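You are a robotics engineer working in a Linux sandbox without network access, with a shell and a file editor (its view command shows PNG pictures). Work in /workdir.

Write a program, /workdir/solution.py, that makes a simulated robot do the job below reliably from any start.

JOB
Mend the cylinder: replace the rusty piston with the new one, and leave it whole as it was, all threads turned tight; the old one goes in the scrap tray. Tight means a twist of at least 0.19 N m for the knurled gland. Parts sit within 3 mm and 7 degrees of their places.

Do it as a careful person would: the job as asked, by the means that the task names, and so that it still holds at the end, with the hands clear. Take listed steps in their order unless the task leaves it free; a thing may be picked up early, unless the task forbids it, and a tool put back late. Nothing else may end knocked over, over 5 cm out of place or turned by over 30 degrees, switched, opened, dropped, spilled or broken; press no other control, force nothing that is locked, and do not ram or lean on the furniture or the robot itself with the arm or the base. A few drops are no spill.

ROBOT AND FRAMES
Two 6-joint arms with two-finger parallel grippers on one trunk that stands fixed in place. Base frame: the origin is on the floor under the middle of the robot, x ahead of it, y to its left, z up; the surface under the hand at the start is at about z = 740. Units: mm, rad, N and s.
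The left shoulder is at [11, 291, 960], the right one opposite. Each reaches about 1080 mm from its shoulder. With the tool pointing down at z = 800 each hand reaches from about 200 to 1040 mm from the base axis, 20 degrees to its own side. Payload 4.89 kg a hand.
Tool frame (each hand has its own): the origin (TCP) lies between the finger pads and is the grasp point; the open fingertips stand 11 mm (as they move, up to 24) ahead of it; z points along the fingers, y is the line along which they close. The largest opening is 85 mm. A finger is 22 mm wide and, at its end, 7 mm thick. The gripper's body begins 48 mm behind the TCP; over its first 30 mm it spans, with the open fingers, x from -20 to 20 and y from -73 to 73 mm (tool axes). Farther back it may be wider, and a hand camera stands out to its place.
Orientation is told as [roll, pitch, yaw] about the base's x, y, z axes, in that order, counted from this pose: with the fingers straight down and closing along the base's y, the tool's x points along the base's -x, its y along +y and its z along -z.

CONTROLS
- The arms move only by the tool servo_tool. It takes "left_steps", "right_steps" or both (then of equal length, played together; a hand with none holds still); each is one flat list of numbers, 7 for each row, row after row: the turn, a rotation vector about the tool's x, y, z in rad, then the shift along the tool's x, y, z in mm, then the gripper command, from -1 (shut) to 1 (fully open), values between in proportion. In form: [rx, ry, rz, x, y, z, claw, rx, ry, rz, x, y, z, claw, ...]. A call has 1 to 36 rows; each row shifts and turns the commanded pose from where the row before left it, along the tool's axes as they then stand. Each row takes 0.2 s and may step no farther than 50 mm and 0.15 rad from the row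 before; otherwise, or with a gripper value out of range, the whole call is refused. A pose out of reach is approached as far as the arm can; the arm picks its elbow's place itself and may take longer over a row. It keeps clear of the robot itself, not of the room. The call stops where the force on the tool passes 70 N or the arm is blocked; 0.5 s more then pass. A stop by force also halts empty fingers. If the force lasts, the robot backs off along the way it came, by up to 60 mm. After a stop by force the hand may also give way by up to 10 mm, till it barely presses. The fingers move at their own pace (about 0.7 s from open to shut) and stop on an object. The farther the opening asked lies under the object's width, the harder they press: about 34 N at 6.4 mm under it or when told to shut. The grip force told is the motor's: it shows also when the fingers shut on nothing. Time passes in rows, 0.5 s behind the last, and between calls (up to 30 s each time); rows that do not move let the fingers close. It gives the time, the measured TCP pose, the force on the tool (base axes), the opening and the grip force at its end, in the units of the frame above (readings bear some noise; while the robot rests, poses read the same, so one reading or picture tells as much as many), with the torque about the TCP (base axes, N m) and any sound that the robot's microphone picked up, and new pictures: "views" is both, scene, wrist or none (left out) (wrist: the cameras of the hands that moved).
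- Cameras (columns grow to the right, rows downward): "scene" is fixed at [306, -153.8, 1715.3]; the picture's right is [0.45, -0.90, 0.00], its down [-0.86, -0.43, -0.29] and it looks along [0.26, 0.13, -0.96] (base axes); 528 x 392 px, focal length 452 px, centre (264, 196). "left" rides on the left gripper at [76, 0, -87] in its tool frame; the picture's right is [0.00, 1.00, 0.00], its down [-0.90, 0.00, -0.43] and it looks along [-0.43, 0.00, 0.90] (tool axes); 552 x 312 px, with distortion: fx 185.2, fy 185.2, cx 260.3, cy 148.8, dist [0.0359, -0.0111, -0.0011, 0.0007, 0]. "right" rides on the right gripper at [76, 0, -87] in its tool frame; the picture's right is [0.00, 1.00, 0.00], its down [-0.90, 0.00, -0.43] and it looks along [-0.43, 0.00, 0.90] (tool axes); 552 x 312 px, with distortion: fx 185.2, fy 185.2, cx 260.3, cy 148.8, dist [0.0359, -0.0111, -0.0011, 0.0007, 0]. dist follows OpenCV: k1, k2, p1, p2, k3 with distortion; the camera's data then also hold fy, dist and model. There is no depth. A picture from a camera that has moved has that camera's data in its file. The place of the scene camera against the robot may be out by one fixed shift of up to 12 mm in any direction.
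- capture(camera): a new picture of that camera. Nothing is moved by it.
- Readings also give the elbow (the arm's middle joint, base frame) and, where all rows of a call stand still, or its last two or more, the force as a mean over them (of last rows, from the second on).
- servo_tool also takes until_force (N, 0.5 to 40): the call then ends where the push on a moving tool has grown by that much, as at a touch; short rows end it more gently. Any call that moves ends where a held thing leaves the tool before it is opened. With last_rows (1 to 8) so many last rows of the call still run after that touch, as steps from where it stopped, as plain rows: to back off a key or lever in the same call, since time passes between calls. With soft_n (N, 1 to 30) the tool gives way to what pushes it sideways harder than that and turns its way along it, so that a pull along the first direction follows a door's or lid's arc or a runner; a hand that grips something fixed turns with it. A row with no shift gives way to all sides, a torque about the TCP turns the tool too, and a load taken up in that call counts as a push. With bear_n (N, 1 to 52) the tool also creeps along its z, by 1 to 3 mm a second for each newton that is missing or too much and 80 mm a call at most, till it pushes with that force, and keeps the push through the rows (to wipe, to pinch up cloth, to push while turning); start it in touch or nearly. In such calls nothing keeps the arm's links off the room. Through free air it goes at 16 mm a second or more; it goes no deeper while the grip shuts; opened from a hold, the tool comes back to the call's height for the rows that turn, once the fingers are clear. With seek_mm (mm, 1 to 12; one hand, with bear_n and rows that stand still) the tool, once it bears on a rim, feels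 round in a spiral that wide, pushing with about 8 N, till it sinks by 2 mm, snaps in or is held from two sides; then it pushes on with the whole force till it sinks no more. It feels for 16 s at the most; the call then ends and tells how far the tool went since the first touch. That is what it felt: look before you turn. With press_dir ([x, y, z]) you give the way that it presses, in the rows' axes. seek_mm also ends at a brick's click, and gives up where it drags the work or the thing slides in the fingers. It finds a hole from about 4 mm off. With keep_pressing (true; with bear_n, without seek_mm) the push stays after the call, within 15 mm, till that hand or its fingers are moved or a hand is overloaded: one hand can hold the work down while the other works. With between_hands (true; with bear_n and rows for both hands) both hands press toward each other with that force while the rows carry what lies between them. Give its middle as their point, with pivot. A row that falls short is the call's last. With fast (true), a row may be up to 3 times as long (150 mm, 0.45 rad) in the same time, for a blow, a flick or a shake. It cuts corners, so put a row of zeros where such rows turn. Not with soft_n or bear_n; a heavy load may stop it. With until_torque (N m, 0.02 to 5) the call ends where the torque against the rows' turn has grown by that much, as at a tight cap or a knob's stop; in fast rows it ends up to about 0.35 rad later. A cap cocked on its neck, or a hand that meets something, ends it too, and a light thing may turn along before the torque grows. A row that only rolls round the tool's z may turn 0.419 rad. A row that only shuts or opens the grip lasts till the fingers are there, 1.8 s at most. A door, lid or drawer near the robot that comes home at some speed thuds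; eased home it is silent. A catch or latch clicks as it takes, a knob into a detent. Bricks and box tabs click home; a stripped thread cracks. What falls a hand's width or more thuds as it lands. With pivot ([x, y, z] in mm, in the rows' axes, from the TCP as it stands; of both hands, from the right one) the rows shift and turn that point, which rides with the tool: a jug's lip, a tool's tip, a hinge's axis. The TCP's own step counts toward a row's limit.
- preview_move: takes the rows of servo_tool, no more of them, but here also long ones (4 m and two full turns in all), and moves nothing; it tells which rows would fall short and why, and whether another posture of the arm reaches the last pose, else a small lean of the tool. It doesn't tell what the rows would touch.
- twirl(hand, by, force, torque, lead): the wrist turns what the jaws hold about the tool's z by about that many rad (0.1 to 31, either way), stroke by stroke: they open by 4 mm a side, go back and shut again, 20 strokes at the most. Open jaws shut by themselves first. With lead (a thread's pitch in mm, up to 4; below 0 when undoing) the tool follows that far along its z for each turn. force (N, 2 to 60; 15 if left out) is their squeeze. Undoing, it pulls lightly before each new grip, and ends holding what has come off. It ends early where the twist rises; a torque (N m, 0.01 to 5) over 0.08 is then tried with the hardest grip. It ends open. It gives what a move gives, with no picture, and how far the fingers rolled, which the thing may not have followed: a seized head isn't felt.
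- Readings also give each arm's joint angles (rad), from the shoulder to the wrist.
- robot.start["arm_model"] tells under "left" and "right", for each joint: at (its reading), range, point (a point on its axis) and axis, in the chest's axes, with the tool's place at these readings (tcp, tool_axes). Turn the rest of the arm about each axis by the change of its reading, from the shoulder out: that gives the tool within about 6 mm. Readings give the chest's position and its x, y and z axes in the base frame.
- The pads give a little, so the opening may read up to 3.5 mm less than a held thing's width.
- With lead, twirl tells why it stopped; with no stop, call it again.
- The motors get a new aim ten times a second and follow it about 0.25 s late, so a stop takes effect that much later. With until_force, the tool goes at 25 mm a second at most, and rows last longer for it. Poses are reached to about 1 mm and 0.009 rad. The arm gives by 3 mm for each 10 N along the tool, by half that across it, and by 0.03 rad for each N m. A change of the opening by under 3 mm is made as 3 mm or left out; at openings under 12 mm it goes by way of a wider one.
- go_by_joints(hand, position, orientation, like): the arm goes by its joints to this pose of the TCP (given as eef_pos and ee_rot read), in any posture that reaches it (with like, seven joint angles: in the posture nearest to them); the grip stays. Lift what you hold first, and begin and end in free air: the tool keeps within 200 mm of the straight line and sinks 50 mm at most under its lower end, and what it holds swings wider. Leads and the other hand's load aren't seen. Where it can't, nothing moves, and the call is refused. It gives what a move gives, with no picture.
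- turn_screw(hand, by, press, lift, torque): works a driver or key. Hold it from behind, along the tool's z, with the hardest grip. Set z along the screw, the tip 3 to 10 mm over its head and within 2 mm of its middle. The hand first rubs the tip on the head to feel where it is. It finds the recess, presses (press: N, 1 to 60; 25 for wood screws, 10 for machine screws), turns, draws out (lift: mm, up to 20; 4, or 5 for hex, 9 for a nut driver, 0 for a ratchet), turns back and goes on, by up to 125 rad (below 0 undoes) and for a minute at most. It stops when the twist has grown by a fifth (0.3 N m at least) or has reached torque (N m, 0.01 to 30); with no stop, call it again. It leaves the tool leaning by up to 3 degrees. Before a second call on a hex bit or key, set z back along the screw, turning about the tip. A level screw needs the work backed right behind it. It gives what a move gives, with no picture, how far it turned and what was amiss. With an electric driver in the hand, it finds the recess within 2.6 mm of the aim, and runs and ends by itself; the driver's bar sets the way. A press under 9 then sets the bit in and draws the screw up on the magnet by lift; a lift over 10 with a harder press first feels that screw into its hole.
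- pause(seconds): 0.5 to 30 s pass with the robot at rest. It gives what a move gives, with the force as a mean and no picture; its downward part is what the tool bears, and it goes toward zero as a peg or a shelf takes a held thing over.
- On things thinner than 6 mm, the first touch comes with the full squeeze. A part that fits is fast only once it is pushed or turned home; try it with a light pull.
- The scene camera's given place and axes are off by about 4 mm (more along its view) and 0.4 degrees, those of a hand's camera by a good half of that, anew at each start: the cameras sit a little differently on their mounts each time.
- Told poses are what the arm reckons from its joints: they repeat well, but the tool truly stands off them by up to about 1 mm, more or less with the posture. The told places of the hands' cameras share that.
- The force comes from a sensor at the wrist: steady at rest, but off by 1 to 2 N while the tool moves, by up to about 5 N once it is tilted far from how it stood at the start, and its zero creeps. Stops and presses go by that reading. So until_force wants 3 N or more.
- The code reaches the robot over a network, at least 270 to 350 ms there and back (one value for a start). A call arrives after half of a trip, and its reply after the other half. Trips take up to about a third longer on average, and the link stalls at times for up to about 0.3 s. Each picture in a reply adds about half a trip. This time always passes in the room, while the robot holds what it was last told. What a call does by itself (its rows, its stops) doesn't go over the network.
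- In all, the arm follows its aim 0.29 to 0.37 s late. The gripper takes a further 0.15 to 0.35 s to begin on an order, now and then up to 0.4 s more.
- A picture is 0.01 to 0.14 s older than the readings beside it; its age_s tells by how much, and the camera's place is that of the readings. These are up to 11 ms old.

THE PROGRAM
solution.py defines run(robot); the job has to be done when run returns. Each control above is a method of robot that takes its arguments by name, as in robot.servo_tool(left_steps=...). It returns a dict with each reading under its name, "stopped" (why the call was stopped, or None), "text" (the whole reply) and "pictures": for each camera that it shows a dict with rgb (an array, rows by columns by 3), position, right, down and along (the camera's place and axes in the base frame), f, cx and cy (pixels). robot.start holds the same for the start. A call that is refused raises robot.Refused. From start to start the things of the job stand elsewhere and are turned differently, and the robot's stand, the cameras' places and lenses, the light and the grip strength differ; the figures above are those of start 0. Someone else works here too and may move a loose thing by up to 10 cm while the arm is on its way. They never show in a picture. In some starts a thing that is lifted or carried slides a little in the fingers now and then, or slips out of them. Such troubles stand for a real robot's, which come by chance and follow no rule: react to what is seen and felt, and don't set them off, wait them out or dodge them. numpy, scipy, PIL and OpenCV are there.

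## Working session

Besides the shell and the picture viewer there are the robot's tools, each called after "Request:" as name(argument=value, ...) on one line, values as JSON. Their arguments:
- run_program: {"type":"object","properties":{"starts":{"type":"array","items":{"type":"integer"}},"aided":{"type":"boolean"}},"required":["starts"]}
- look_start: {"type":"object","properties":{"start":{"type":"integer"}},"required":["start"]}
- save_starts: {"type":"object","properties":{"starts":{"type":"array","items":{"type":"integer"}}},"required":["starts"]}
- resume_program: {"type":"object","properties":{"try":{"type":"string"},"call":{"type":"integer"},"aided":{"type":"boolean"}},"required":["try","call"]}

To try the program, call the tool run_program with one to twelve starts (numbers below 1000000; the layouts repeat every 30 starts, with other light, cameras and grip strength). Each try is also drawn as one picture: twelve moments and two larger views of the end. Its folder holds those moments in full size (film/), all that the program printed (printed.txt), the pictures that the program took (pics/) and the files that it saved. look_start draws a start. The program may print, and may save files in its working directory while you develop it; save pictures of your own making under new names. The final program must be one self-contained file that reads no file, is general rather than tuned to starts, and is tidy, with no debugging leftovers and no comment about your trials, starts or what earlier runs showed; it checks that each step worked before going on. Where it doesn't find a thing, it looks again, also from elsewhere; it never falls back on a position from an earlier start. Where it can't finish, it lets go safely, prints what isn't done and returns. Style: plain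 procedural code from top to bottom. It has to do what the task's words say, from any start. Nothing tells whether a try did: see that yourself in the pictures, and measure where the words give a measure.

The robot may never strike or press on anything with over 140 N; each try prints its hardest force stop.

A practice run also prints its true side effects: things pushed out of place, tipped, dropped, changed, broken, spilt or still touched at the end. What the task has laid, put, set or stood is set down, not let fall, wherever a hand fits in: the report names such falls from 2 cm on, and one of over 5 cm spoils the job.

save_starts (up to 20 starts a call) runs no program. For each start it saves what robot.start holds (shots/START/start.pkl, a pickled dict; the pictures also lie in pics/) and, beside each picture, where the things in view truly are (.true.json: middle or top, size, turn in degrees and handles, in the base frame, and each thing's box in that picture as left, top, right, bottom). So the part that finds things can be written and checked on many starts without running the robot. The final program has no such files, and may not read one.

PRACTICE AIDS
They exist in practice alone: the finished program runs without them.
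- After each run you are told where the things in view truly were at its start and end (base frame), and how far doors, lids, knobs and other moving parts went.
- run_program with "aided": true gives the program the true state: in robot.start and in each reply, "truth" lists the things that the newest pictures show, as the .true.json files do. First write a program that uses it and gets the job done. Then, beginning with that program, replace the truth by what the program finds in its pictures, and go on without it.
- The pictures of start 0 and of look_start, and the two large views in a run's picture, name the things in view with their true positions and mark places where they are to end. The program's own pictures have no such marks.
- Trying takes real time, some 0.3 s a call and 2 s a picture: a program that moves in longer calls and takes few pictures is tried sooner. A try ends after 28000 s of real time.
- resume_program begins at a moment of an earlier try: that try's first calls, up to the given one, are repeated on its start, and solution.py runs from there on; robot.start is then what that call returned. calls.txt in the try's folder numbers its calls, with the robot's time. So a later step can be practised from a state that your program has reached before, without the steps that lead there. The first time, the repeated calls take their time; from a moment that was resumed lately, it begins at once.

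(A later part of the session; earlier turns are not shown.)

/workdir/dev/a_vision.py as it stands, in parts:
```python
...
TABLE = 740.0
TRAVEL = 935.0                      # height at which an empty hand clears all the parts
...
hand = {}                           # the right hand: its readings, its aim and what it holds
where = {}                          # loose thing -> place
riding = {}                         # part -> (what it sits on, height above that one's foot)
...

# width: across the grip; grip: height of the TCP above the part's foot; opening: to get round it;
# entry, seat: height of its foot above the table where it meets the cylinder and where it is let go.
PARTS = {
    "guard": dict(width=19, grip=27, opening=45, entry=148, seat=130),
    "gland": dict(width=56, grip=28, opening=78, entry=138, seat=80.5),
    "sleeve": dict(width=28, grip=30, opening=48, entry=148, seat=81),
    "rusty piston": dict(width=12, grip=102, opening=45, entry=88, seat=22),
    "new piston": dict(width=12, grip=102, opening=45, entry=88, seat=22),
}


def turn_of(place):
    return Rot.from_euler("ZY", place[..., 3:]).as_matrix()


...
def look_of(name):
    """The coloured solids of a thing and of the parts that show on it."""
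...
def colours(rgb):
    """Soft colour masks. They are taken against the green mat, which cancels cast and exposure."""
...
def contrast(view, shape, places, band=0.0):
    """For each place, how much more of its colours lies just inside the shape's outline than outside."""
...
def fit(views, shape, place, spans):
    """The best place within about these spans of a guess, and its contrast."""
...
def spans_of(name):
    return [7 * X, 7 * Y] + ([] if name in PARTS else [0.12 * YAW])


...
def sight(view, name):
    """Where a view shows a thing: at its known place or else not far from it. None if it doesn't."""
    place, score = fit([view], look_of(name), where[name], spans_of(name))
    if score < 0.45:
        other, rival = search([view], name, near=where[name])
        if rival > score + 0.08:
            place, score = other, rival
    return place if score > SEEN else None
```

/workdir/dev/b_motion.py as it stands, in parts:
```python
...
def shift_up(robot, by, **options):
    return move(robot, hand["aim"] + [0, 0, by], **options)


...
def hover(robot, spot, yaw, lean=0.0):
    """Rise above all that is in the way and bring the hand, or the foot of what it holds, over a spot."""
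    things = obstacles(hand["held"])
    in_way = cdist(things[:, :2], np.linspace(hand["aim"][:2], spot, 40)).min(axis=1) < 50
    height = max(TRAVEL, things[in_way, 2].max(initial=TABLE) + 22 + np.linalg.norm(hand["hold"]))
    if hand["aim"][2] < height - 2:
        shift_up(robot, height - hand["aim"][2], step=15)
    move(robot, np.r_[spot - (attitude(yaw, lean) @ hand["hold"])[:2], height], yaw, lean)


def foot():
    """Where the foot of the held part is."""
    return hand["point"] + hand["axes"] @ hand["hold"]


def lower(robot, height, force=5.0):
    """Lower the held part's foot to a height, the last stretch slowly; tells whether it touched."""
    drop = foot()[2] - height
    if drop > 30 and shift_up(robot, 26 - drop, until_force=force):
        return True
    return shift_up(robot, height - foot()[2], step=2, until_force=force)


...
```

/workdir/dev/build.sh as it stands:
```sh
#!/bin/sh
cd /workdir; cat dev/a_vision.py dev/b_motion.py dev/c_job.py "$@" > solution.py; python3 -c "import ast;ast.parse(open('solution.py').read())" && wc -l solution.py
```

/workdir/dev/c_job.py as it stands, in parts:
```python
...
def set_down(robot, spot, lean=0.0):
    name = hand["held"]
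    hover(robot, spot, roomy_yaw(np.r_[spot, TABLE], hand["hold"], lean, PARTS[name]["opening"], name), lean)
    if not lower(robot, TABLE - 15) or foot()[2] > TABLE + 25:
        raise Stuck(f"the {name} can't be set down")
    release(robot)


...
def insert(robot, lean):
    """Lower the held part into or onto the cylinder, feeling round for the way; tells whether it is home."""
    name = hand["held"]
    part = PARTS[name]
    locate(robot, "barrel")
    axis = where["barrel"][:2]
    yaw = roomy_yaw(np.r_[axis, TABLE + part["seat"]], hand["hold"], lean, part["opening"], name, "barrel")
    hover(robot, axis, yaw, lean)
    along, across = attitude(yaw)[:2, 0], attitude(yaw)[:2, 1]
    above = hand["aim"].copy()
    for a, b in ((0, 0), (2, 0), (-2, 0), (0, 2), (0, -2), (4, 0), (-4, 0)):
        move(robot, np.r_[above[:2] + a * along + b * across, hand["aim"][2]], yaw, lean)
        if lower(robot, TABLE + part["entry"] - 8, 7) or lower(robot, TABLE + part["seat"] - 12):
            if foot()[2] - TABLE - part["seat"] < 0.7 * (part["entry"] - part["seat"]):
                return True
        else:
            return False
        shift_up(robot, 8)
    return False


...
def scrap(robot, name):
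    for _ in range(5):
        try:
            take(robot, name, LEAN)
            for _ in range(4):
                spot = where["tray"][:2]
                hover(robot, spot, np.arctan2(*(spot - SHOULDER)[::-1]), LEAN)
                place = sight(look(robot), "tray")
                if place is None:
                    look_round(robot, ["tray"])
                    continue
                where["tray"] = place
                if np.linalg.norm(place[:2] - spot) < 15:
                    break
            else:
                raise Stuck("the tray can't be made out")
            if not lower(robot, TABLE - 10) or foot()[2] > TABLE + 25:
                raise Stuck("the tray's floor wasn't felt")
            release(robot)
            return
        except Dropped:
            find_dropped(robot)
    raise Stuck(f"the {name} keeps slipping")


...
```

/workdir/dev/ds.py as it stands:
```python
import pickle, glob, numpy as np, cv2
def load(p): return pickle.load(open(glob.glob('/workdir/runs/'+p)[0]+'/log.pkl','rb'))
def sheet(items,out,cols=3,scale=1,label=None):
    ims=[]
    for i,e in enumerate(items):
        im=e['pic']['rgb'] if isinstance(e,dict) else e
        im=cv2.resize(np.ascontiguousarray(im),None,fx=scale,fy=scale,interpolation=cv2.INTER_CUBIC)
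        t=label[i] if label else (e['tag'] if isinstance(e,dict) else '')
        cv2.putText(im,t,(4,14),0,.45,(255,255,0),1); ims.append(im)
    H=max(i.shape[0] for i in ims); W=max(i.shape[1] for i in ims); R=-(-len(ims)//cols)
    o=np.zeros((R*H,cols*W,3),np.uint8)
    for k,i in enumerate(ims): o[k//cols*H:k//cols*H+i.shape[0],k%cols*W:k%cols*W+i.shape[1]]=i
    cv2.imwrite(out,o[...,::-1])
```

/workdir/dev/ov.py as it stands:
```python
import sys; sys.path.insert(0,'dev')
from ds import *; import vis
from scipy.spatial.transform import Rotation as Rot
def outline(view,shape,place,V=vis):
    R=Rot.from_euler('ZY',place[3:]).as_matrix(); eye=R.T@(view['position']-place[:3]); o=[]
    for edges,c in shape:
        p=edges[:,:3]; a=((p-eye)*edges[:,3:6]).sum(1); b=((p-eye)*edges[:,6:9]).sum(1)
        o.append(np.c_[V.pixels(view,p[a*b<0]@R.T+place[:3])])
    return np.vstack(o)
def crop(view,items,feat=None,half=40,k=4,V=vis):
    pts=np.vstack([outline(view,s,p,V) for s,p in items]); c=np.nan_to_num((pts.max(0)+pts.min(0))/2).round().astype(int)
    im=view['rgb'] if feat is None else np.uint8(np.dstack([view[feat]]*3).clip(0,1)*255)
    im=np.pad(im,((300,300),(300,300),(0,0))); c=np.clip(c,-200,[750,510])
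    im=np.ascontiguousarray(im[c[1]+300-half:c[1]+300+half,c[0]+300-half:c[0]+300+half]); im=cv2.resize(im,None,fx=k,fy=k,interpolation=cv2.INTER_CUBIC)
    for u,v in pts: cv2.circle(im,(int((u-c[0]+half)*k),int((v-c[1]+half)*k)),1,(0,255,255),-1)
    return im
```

```bash
cd /workdir; cat runs/013_start9/log.txt | cut -c1-200
```

```text
   4.1 #0 look_round ['barrel', 'new piston', 'tray']
            -> ['[ 418.3 -207.5  740. ] yaw 50 err [0.3 2.5] tyaw -129.0 tilt 0', '[ 581.2 -207.5  740. ] yaw 0 err [-2.8  2.5] tyaw 134.0 tilt 0', '[511.8 -29.4 740. ] yaw 110 err [ 0.8 -0.4] tyaw -7
   7.3 #2 set_aside guard
   7.3 #2   free_spot
              -> [ 525. -300.]
  13.4 #4   take guard
  13.4 #4     locate barrel
                  sight barrel pic 3 [ 418.7 -210.5  740.     0.9    0. ] 0.39
                -> [ 418.6 -209.8  740. ] yaw 51 err [0.6 0.2] tyaw -129.0 tilt 0
              -> hold [ 0.  0. 27.] yaw 0.00 op 18.8
  31.6 #11   set_down [525.0, -300.0]
                . stopped in row {'until_force': 5.0} p [ 525.3 -300.6  766.9] foot -0.1 yaw 0.00 push 1.1 twist 0.01 op 18.8
  47.1 #16 unscrew
  47.1 #16   locate barrel
                sight barrel pic 5 [ 418.4 -210.4  740.     0.9    0. ] 0.38
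              -> [ 418.5 -210.3  740. ] yaw 52 err [ 0.5 -0.3] tyaw -129.0 tilt 0
              .  {'bear_n': 20} p [ 419.3 -210.3  841.6] foot 101.6 yaw 0.40 push 17.6 twist -0.13 op 55.6
              .  {'bear_n': 5} p [ 418.3 -210.6  846. ] foot 106.0 yaw 2.80 push 6.0 twist -0.06 op 56.0
              .  {'bear_n': 5} p [ 418.1 -210.4  847.2] foot 107.2 yaw 2.80 push 3.1 twist -0.04 op 56.0
              .  {'bear_n': 5} p [ 418.  -210.2  847.8] foot 107.8 yaw 2.80 push 5.7 twist -0.05 op 56.0
              .  {'bear_n': 5} p [ 418.7 -209.8  848.6] foot 108.6 yaw 2.80 push 6.0 twist -0.05 op 56.0
              . stopped in row {'until_force': 5} p [ 418.2 -210.2  848.9] foot 108.9 yaw 0.00 push -2.4 twist 0.02 op 55.6
 155.5 #58 set_aside gland
 155.5 #58   free_spot
              -> [ 370. -350.]
 159.7 #61   take gland
 159.7 #61     locate barrel
                  sight barrel pic 8 [ 418.4 -210.1  740.     0.9    0. ] 0.39
                -> [ 418.5 -210.   740. ] yaw 53 err [ 0.5 -0. ] tyaw -128.0 tilt 0
              -> hold [ 0.3  0.  29.2] yaw 0.00 op 55.6
 179.7 #68   set_down [370.0, -350.0]
                . stopped in row {'until_force': 5.0} p [ 371.  -350.1  768.7] foot -0.5 yaw 0.00 push -1.9 twist 0.00 op 55.6
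 196.2 #73 set_aside rusty piston
 196.2 #73   free_spot
              -> [ 475. -385.]
 201.6 #76   take rusty piston
 201.6 #76     locate barrel
                  sight barrel pic 10 [ 417.7 -210.2  740.     0.9    0. ] 0.40
                  sight barrel pic 11 [ 417.6 -209.8  740.     0.9    0. ] 0.42
                -> [ 417.7 -210.   740. ] yaw 52 err [ 0.7 -0. ] tyaw -128.0 tilt 0
              -> hold [  0.6   0.  101.5] yaw 0.00 op 12.0
 220.5 #83   set_down [475.0, -385.0]
                . stopped in row {'until_force': 5.0} p [ 476.1 -384.3  951.5] foot 110.0 yaw -0.00 push 0.6 twist 0.00 op 12.0
Not done: the rusty piston can't be set down
END 226.7
```

View /workdir/runs/013_start9/film.png

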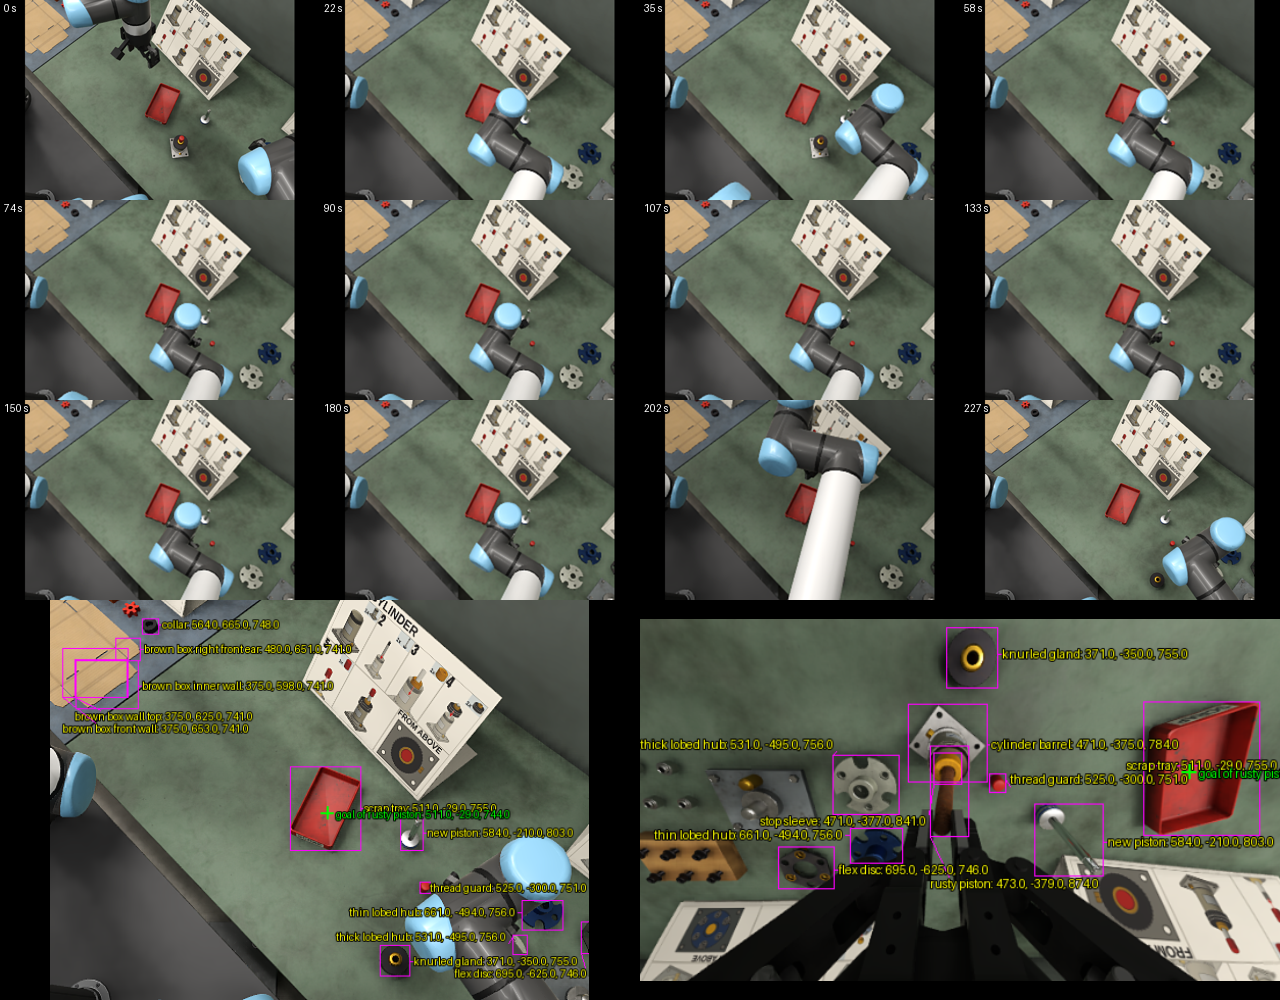

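```bash
cd /workdir
cat > dev/v1.py <<'E'
import sys; sys.path.insert(0,'dev')
from ds import *; import a_vision as A, ov
# usage: v1.py run name feat idx...
L=load(sys.argv[1]); name=sys.argv[2]; ims=[]; lab=[]
for i in map(int,sys.argv[4:]):
    e=L[i]; A.where.clear(); A.where.update(e['where']); A.riding.clear(); A.riding.update(e['riding'])
    v={**e['pic'],**A.colours(e['pic']['rgb'])}; sh=A.look_of(name); p,s=A.fit([v],sh,A.where[name],A.spans_of(name))
    print(i,e['tag'],p.round(1),round(s,2),[round(A.contrast(v,[x],p[None])[0],2) for x in sh])
    ims+=[v['rgb'],ov.crop(v,[(sh,p)],None,52,3,A),ov.crop(v,[(sh,p)],sys.argv[3],52,3,A)]; lab+=['%d %s'%(i,e['tag']),'','']
W=[np.hstack(ims[i:i+3]) for i in range(0,len(ims),3)]
sheet(W,'m0.png',1,1,lab[::3])
E
python3 dev/v1.py 013_start9 barrel dull 2 3 10 11
```

```text
2 locate barrel [ 418.6 -209.1  740.     0.9    0. ] 0.46 [np.float64(0.41), np.float64(0.6), np.float64(0.47), np.float64(0.38)]Traceback (most recent call last):
  File "/workdir/dev/v1.py", line 9, in <module>
    ims+=[v['rgb'],ov.crop(v,[(sh,p)],None,52,3,A),ov.crop(v,[(sh,p)],sys.argv[3],52,3,A)]; lab+=['%d %s'%(i,e['tag']),'','']
                   ~~~~~~~^^^^^^^^^^^^^^^^^^^^^^^^
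  File "/workdir/dev/ov.py", line 11, in crop
    pts=np.vstack([outline(view,s,p,V) for s,p in items]); c=np.nan_to_num((pts.max(0)+pts.min(0))/2).round().astype(int)
                   ~~~~~~~^^^^^^^^^^^^
  File "/workdir/dev/ov.py", line 9, in outline
    return np.vstack(o)
           ~~~~~~~~~^^^
    return _nx.concatenate(arrs, 0, dtype=dtype, casting=casting)
           ~~~~~~~~~~~~~~~^^^^^^^^^^^^^^^^^^^^^^^^^^^^^^^^^^^^^^^
ValueError: all the input array dimensions except for the concatenation axis must match exactly, but along dimension 1, the array at index 0 has size 44 and the array at index 1 has size 30
```

View /workdir/m0.png

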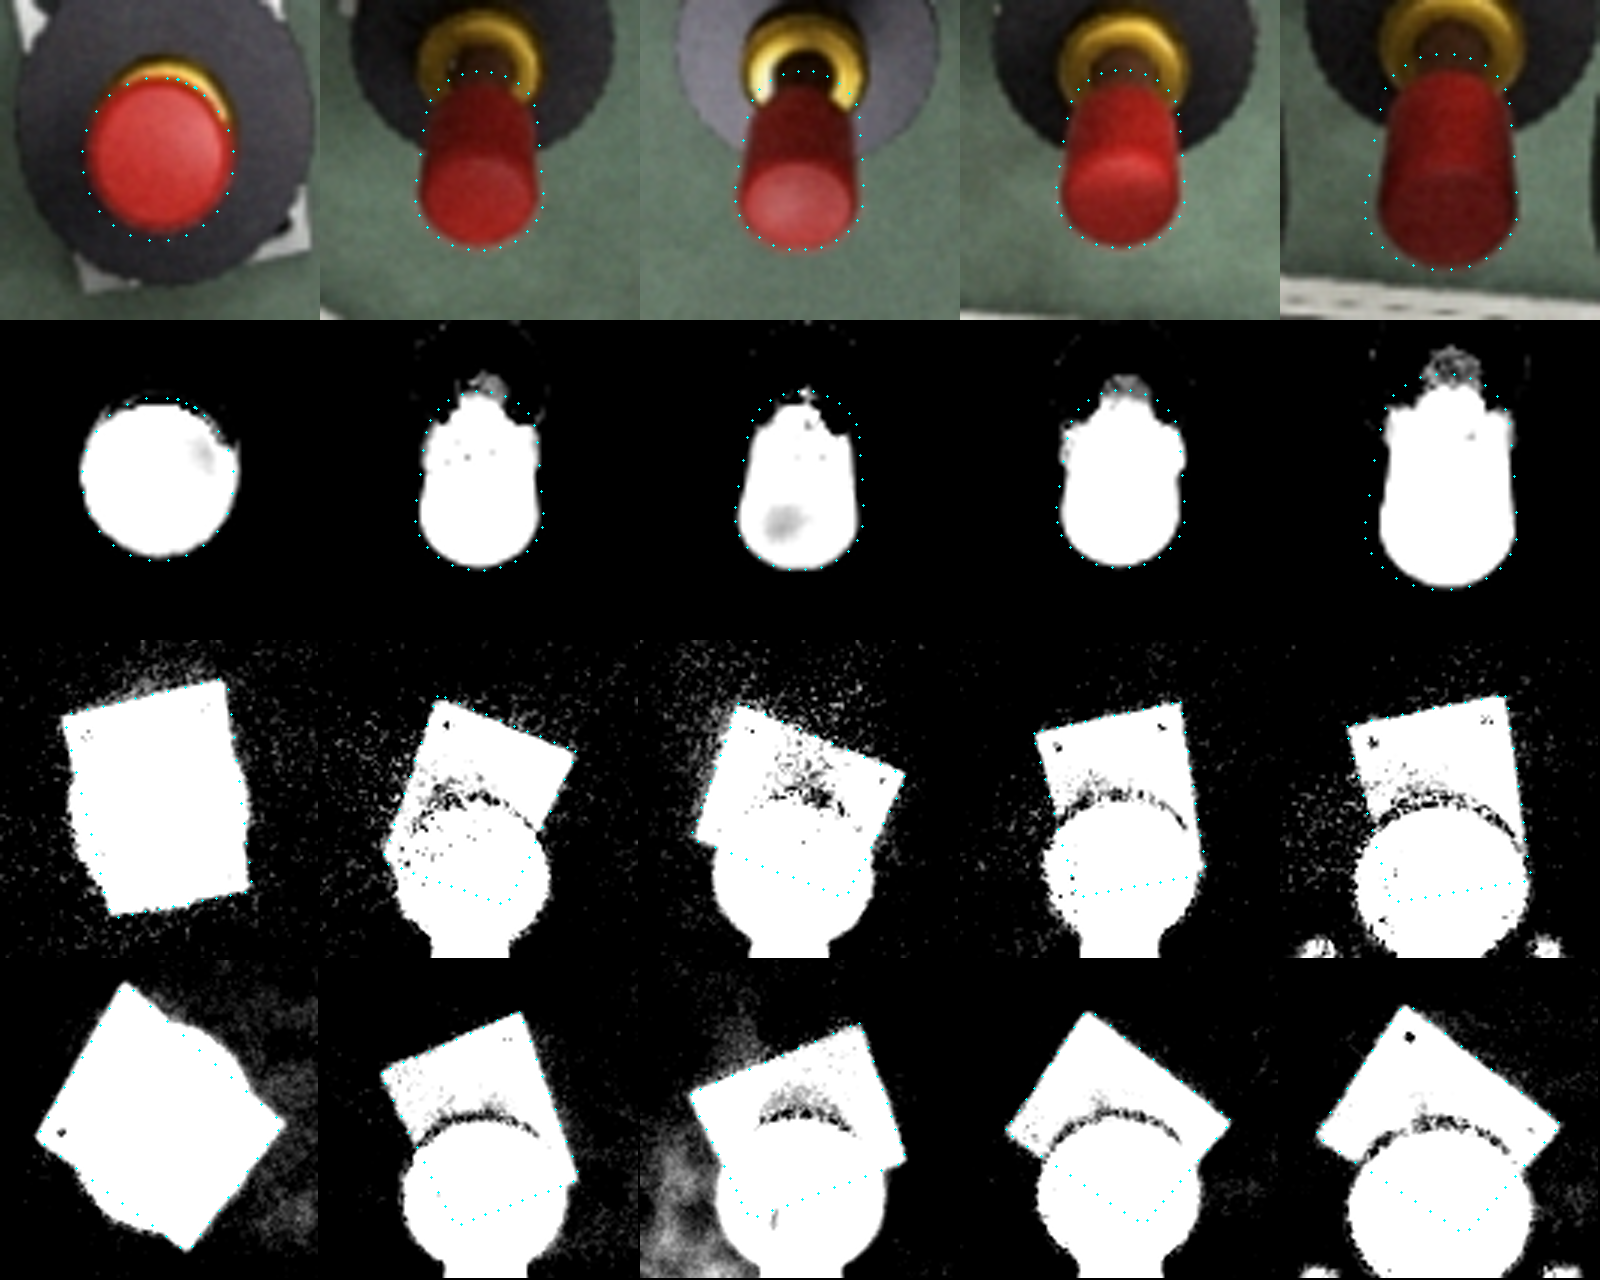

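```bash
cd /workdir; sed -i 's/o.append(np.c_\[V.pixels(view,p\[a\*b<0\]@R.T+place\[:3\])\])/o.append(V.pixels(view,p[a*b<0]@R.T+place[:3])[::-1].T+.5)/' dev/ov.py; sed -i 's/\[round(A.contrast(v,\[x\],p\[None\])\[0\],2) for x in sh\]/np.round([A.contrast(v,[x],p[None])[0] for x in sh],2)/' dev/v1.py; python3 dev/v1.py 013_start9 barrel dull 2 3 4 5 10 11
python3 - <<'E'
s=open('dev/a_vision.py').read()
a=s.index('# width: across'); b=s.index('def turn_of')
s=s[:a]+'''# width: across the grip; grip: height of the TCP above the part's foot; opening: to get round it;
# slide: how far it can slide down in the fingers and still be held;
# entry, seat: height of its foot above the table where it meets the cylinder and where it is let go.
PARTS = {
    "guard": dict(width=19, grip=27, opening=45, slide=20, entry=148, seat=130),
    "gland": dict(width=56, grip=28, opening=78, slide=15, entry=138, seat=80.5),
    "sleeve": dict(width=28, grip=30, opening=48, slide=18, entry=148, seat=81),
    "rusty piston": dict(width=12, grip=95, opening=45, slide=55, entry=88, seat=22),
    "new piston": dict(width=12, grip=95, opening=45, slide=55, entry=88, seat=22),
}


'''+s[b:]
s=s.replace('if score < 0.45:','if score < 0.4:')
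open('dev/a_vision.py','w').write(s)
s=open('dev/b_motion.py').read()
s=s.replace('''    height = max(TRAVEL, things[in_way, 2].max(initial=TABLE) + 22 + np.linalg.norm(hand["hold"]))
''','''    hang = PARTS[hand["held"]]["grip"] + PARTS[hand["held"]]["slide"] if hand["held"] else 0
    height = max(TRAVEL, things[in_way, 2].max(initial=TABLE) + hang + 6)
''')
open('dev/b_motion.py','w').write(s)
s=open('dev/c_job.py').read()
s=s.replace('''if not lower(robot, TABLE - 15) or foot()[2] > TABLE + 25:''','''if not lower(robot, TABLE - 15) or foot()[2] > TABLE + PARTS[name]["slide"] + 4:''')
s=s.replace('''if not lower(robot, TABLE - 10) or foot()[2] > TABLE + 25:''','''if not lower(robot, TABLE - 10) or foot()[2] > TABLE + PARTS[name]["slide"] + 8:''')
s=s.replace('''< 0.7 * (part["entry"] - part["seat"]):''','''< part["entry"] - part["seat"] - 8:''').replace("        shift_up(robot, 8)\n","        shift_up(robot, 24)\n")
open('dev/c_job.py','w').write(s)
E
dev/build.sh dev/hook.py
```

```text
2 locate barrel [ 418.6 -209.1  740.     0.9    0. ] 0.46 [0.41 0.6  0.47 0.38]
3 locate barrel [ 418.7 -210.5  740.     0.9    0. ] 0.39 [0.44 0.5  0.44 0.17]
4 locate barrel [ 418.7 -210.2  740.     0.9    0. ] 0.47 [0.45 0.54 0.43]
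5 locate barrel [ 418.4 -210.4  740.     0.9    0. ] 0.38 [0.46 0.52 0.16]
10 locate barrel [ 417.7 -210.2  740.     0.9    0. ] 0.4 [0.49 0.31]
11 locate barrel [ 417.6 -209.8  740.     0.9    0. ] 0.42 [0.5  0.34]
720 solution.py
```

Request:
run_program(starts=[9,4], aided=true)

```text
start 9: the program ran to its end; ended at 669 s after 242 calls; force stops 0; side effects: cyl gland is still touched; picture: runs/014_start9/film.png
truly, at the start (base frame, mm): cylinder barrel middle [418.0, -210.0, 784.0], turned -129.0 degrees; new piston middle [584.0, -210.0, 803.0], turned 134.0 degrees; thread guard middle [418.0, -210.0, 881.0], turned -129.0 degrees; knurled gland middle [418.0, -210.0, 832.0], turned -129.0 degrees; rusty piston middle [418.0, -210.0, 825.0], turned -129.0 degrees; scrap tray top [511.0, -29.0, 744.0], turned 110.0 degrees; thick lobed hub middle [531.0, -495.0, 756.0], turned -90.0 degrees; scrap tray middle [511.0, -29.0, 755.0], turned -70.0 degrees; thin lobed hub middle [661.0, -494.0, 756.0], turned -55.0 degrees; leaflet middle [790.0, 34.0, 873.0], turned -97.0 degrees; flex disc middle [695.0, -625.0, 746.0], turned -90.0 degrees; spacer bush middle [505.0, -765.0, 748.0], turned -90.0 degrees; spacer bush middle [560.0, -765.0, 748.0], turned -90.0 degrees; flange screw middle [638.0, -757.0, 763.0], turned -90.0 degrees
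truly, at the end (base frame, mm): cylinder barrel middle [415.0, -210.0, 784.0], turned -128.0 degrees; new piston middle [415.0, -210.0, 825.0], turned 134.0 degrees; stop sleeve middle [415.0, -210.0, 792.0], turned -134.0 degrees; thread guard middle [525.0, -299.0, 751.0], turned -129.0 degrees; knurled gland middle [637.0, -40.0, 1066.0], turned 12.0 degrees; rusty piston middle [360.0, -100.0, 803.0], turned -127.0 degrees; scrap tray top [511.0, -29.0, 744.0], turned 110.0 degrees; leaflet middle [790.0, 34.0, 873.0], turned -97.0 degrees; scrap tray middle [511.0, -29.0, 755.0], turned -70.0 degrees; brown box inner wall middle [375.0, 598.0, 741.0], turned to 0.0 degrees (shut 90.0, open 0.0); brown box wall top middle [375.0, 625.0, 741.0], turned to -0.0 degrees (shut 90.0, open 0.0); brown box right front ear middle [480.0, 651.0, 741.0], turned to -0.0 degrees (shut 90.0, open 0.0); brown box front wall middle [375.0, 653.0, 741.0], turned to -0.0 degrees (shut 90.0, open 0.0); collar middle [564.0, 665.0, 748.0], turned -90.0 degrees; brown box left front ear middle [269.0, 651.0, 741.0], turned to -0.0 degrees (shut 90.0, open 0.0); coupling spider middle [564.0, 745.0, 748.0], turned -90.0 degrees
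truly, parts that move: brown box inner wall turns from 90 (shut) to 0 (open) degrees: 0 at the start, 0 to 0 on the way, 0 at the end; brown box wall top turns from 90 (shut) to 0 (open) degrees: -0 at the start, -0 to -0 on the way, -0 at the end; brown box right front ear turns from 90 (shut) to 0 (open) degrees: -0 at the start, -0 to -0 on the way, -0 at the end; brown box front wall turns from 90 (shut) to 0 (open) degrees: -0 at the start, -0 to -0 on the way, -0 at the end; brown box left front ear turns from 90 (shut) to 0 (open) degrees: -0 at the start, -0 to -0 on the way, -0 at the end

start 4: the program ran to its end; ended at 430 s after 172 calls; force stops 0; side effects: none; picture: runs/014_start4/film.png
truly, at the start (base frame, mm): cylinder barrel middle [570.0, -69.0, 784.0], turned -169.0 degrees; new piston middle [468.0, -164.0, 803.0], turned -84.0 degrees; thread guard middle [570.0, -69.0, 881.0], turned -169.0 degrees; knurled gland middle [570.0, -69.0, 832.0], turned -169.0 degrees; rusty piston middle [570.0, -69.0, 825.0], turned -169.0 degrees; scrap tray top [584.0, 211.0, 744.0], turned 66.0 degrees; scrap tray middle [584.0, 211.0, 755.0], turned -114.0 degrees; thick lobed hub middle [531.0, -445.0, 756.0], turned -90.0 degrees; leaflet middle [827.0, -1.0, 873.0], turned -97.0 degrees; thin lobed hub middle [661.0, -444.0, 756.0], turned -55.0 degrees
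truly, at the end (base frame, mm): cylinder barrel middle [566.0, -68.0, 784.0], turned -169.0 degrees; new piston middle [567.0, -68.0, 825.0], turned -84.0 degrees; stop sleeve middle [566.0, -68.0, 792.0], turned 169.0 degrees; thread guard middle [581.0, -190.0, 751.0], turned -140.0 degrees; knurled gland middle [540.0, 45.0, 755.0], turned -35.0 degrees; rusty piston middle [440.0, -65.0, 803.0], turned -168.0 degrees; scrap tray top [584.0, 211.0, 744.0], turned 66.0 degrees; brown box inner wall middle [375.0, 648.0, 741.0], turned to 0.0 degrees (shut 90.0, open 0.0); brown box wall top middle [375.0, 675.0, 741.0], turned to -0.0 degrees (shut 90.0, open 0.0); brown box right front ear middle [480.0, 701.0, 741.0], turned to -0.0 degrees (shut 90.0, open 0.0); brown box front wall middle [375.0, 703.0, 741.0], turned to -0.0 degrees (shut 90.0, open 0.0); collar middle [564.0, 715.0, 748.0], turned -90.0 degrees
truly, parts that move: brown box inner wall turns from 90 (shut) to 0 (open) degrees: 0 at the start, 0 to 0 on the way, 0 at the end; brown box wall top turns from 90 (shut) to 0 (open) degrees: -0 at the start, -0 to -0 on the way, -0 at the end; brown box right front ear turns from 90 (shut) to 0 (open) degrees: -0 at the start, -0 to -0 on the way, -0 at the end; brown box front wall turns from 90 (shut) to 0 (open) degrees: -0 at the start, -0 to -0 on the way, -0 at the end
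```

```bash
cd /workdir; awk '/set_aside rusty/{p=1} p' runs/014_start9/log.txt | sed 's/  */ /g' | cut -c1-150 | head -60; echo; awk '/install new/{p=1} p' runs/014_start4/log.txt | sed 's/  */ /g' | cut -c1-150 | head -50
```

```text
 193.1 #72 set_aside rusty piston
 193.1 #72 free_spot
 -> [ 360. -100.]
 198.5 #75 take rusty piston
 198.5 #75 locate barrel
 sight barrel pic 10 [ 417.3 -211.1 740. 0.9 0. ] 0.39
 -> [ 417.4 -210.6 740. ] yaw 52 err [ 0.4 -0.6] tyaw -128.0 tilt 0
 -> hold [ 1.1 0. 95.6] yaw 0.00 op 12.0
 217.9 #82 set_down [360.0, -100.0]
 . stopped in row {'until_force': 5.0} p [361.2 -99.9 835.4] foot -0.2 yaw 0.00 push 0.6 twist 0.01 op 12.0
 233.7 #87 install new piston
 233.7 #87 take new piston 0.00
 233.7 #87 locate new piston
 -> [ 584.1 -209.5 740. ] yaw 0 err [0.1 0.5] tyaw 134.0 tilt 0
 -> hold [ 0.9 0. 95.7] yaw 0.00 op 12.0
 255.1 #95 insert 0.00
 255.1 #95 locate barrel
 sight barrel pic 14 [ 417.5 -211.4 740. 0.9 0. ] 0.34
 sight barrel pic 15 [ 417.7 -209.1 740. 0.9 0. ] 0.36
 -> [ 417.6 -210.2 740. ] yaw 52 err [ 0.6 -0.2] tyaw -128.0 tilt 0
 . stopped in row {'until_force': 5.0} p [ 418.9 -210.6 857.5] foot 21.8 yaw 0.00 push 1.0 twist 0.02 op 12.0
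 -> True
 285.6 #107 install sleeve 0.52
 285.6 #107 take sleeve 0.52
 285.6 #107 locate rusty piston
 -> [ 360.6 -100. 740. ] yaw 0 err [0.6 0. ] tyaw -127.0 tilt 0
 -> hold [10.4 0. 29. ] yaw 0.00 op 27.6
 309.8 #115 insert 0.52
 309.8 #115 locate barrel
 sight barrel pic 18 [ 417.4 -210.5 740. 0.9 0. ] 0.39
 sight barrel pic 19 [ 417.6 -209.4 740. 0.9 0. ] 0.35
 -> [ 417.5 -209.9 740. ] yaw 52 err [0.5 0.1] tyaw -128.0 tilt 0
 . stopped in row {'until_force': 5.0} p [ 412.3 -210.7 851.1] foot 80.8 yaw 0.00 push -1.7 twist -0.02 op 27.6
 -> True
 341.0 #127 install gland
 341.0 #127 take gland 0.00
 341.0 #127 locate gland
 sight gland pic 21 None 0.27
 351.6 #132 look_round ['gland'] 0
 -> ['[ 375.1 -349.4 740. ] yaw 0 err [0.1 5.6] tyaw 7.0 tilt 0']
 sight gland pic 24 None -0.02
 365.6 #139 look_round ['gland'] 1
 -> ['[ 377.5 -352.4 740. ] yaw 0 err [2.5 2.6] tyaw 7.0 tilt 0']
 sight gland pic 27 [ 375.7 -355.5 740. 0. 0. ] 0.29
 -> [ 375.6 -354.7 740. ] yaw 0 err [0.6 0.3] tyaw 7.0 tilt 0
 -> hold [ 0.7 0. 28.7] yaw 0.00 op 55.6
 394.1 #149 insert 0.00
 394.1 #149 locate barrel
 sight barrel pic 28 [ 415.7 -211.6 740. 0.9 0. ] 0.33
 sight barrel pic 29 None 0.21
 405.7 #154 look_round ['barrel'] 0
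 -> ['[ 415.4 -209.3 740. ] yaw 50 err [0.4 0.7] tyaw -128.0 tilt 0']
 sight barrel pic 35 [ 415.7 -211.3 740. 0.9 0. ] 0.34
 sight barrel pic 36 None 0.26
 449.4 #169 look_round ['barrel'] 1
 -> ['[ 415.3 -209.1 740. ] yaw 50 err [0.3 0.9] tyaw -128.0 tilt 0']
 sight barrel pic 42 [ 415.4 -211.8 740. 0.9 0. ] 0.32
 sight barrel pic 43 None 0.25
 493.6 #184 look_round ['barrel'] 2
 -> ['[ 415.8 -209.5 740. ] yaw 50 err [0.8 0.5] tyaw -128.0 tilt 0']

 231.7 #86 install new piston
 231.7 #86 take new piston 0.00
 231.7 #86 locate new piston
 -> [ 467.3 -163.1 740. ] yaw 0 err [-0.7 0.9] tyaw -84.0 tilt 0
 -> hold [ 0.1 0. 95.8] yaw 0.00 op 12.0
 252.7 #94 insert 0.00
 252.7 #94 locate barrel
 sight barrel pic 14 [563. -73.6 740. 0.2 0. ] 0.31
 sight barrel pic 15 [573. -65.6 740. 0.2 0. ] 0.32
 -> [568. -69.6 740. ] yaw 11 err [-1. -0.6] tyaw -169.0 tilt 0
 . stopped in row {'until_force': 5.0} p [568.8 -69.1 857.7] foot 21.9 yaw 0.00 push 1.0 twist 0.01 op 12.0
 -> True
 284.0 #106 install sleeve 0.52
 284.0 #106 take sleeve 0.52
 284.0 #106 locate rusty piston
 -> [439.3 -64.8 740. ] yaw 0 err [-0.7 0.2] tyaw -168.0 tilt 0
 -> hold [11.5 -0. 28.5] yaw 0.00 op 27.2
 308.0 #114 insert 0.52
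 308.0 #114 locate barrel
 sight barrel pic 18 [563.8 -72.3 740. 0.2 0. ] 0.37
 sight barrel pic 19 [572.9 -65.6 740. 0.2 0. ] 0.34
 -> [568.3 -69. 740. ] yaw 12 err [-0.7 0. ] tyaw -169.0 tilt 0
 . stopped in row {'until_force': 5.0} p [564.7 -67. 848.6] foot 78.2 yaw -0.50 push -4.1 twist 0.07 op 27.2
 -> True
 340.6 #126 install gland
 340.6 #126 take gland 0.00
 340.6 #126 locate gland
 sight gland pic 21 None 0.09
 350.4 #131 look_round ['gland'] 0
 -> ['[539.7 37.6 740. ] yaw 0 err [-0.3 -7.4] tyaw -35.0 tilt 0']
 sight gland pic 24 None 0.06
 364.3 #138 look_round ['gland'] 1
 -> ['[540.9 34.1 740. ] yaw 0 err [ 0.9 -10.9] tyaw -35.0 tilt 0']
 sight gland pic 27 None 0.06
 378.4 #145 look_round ['gland'] 2
 -> ['[540.6 41.7 740. ] yaw 0 err [ 0.6 -3.3] tyaw -35.0 tilt 0']
 sight gland pic 30 None 0.10
 392.5 #152 look_round ['gland'] 3
 -> ['[537.9 37.7 740. ] yaw 0 err [-2.1 -7.3] tyaw -35.0 tilt 0']
 sight gland pic 33 None 0.05
 406.4 #159 look_round ['gland'] 4
 -> ['[539.7 37.4 740. ] yaw 0 err [-0.3 -7.6] tyaw -35.0 tilt 0']
 sight gland pic 37 None 0.07
 423.0 #168 look_round ['gland'] 5
 -> ['[539.9 38.1 740. ] yaw 0 err [-0.1 -6.9] tyaw -35.0 tilt 0']
Not done: the gland can't be made out
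END 428.8
```

```bash
cd /workdir && ls dev runs && wc -l dev/*.py solution.py
```

```text
dev:
a_vision.py
b_motion.py
build.sh
c_job.py
ds.py
e1.py
e2.py
e3.py
e4.py
e5.py
e6.py
e7.py
e8.py
e9.py
hook.py
lib0.py
lib1.py
mont.py
mounts.pkl
ov.py
t1.py
t2.py
t3.py
t4.py
t5.py
t6.py
t7.py
t8.py
v1.py
vis.py

runs:
003_start0
004_start0
005_start0
006_start0
007_start0
008_start0
009_start0
010_start0
011_start1
011_start2
012_start3
012_start4
012_start5
012_start6
012_start7
012_start8
013_start9
014_start4
014_start9
   242 dev/a_vision.py
   117 dev/b_motion.py
   300 dev/c_job.py
    13 dev/ds.py
    20 dev/e1.py
    18 dev/e2.py
    11 dev/e3.py
    18 dev/e4.py
    36 dev/e5.py
    11 dev/e6.py
    31 dev/e7.py
    55 dev/e8.py
   124 dev/e9.py
    61 dev/hook.py
    40 dev/lib0.py
    50 dev/lib1.py
    10 dev/mont.py
    16 dev/ov.py
    21 dev/t1.py
    17 dev/t2.py
    10 dev/t3.py
    28 dev/t4.py
    23 dev/t5.py
    26 dev/t6.py
    19 dev/t7.py
    21 dev/t8.py
    11 dev/v1.py
   111 dev/vis.py
   720 solution.py
  2180 total
```

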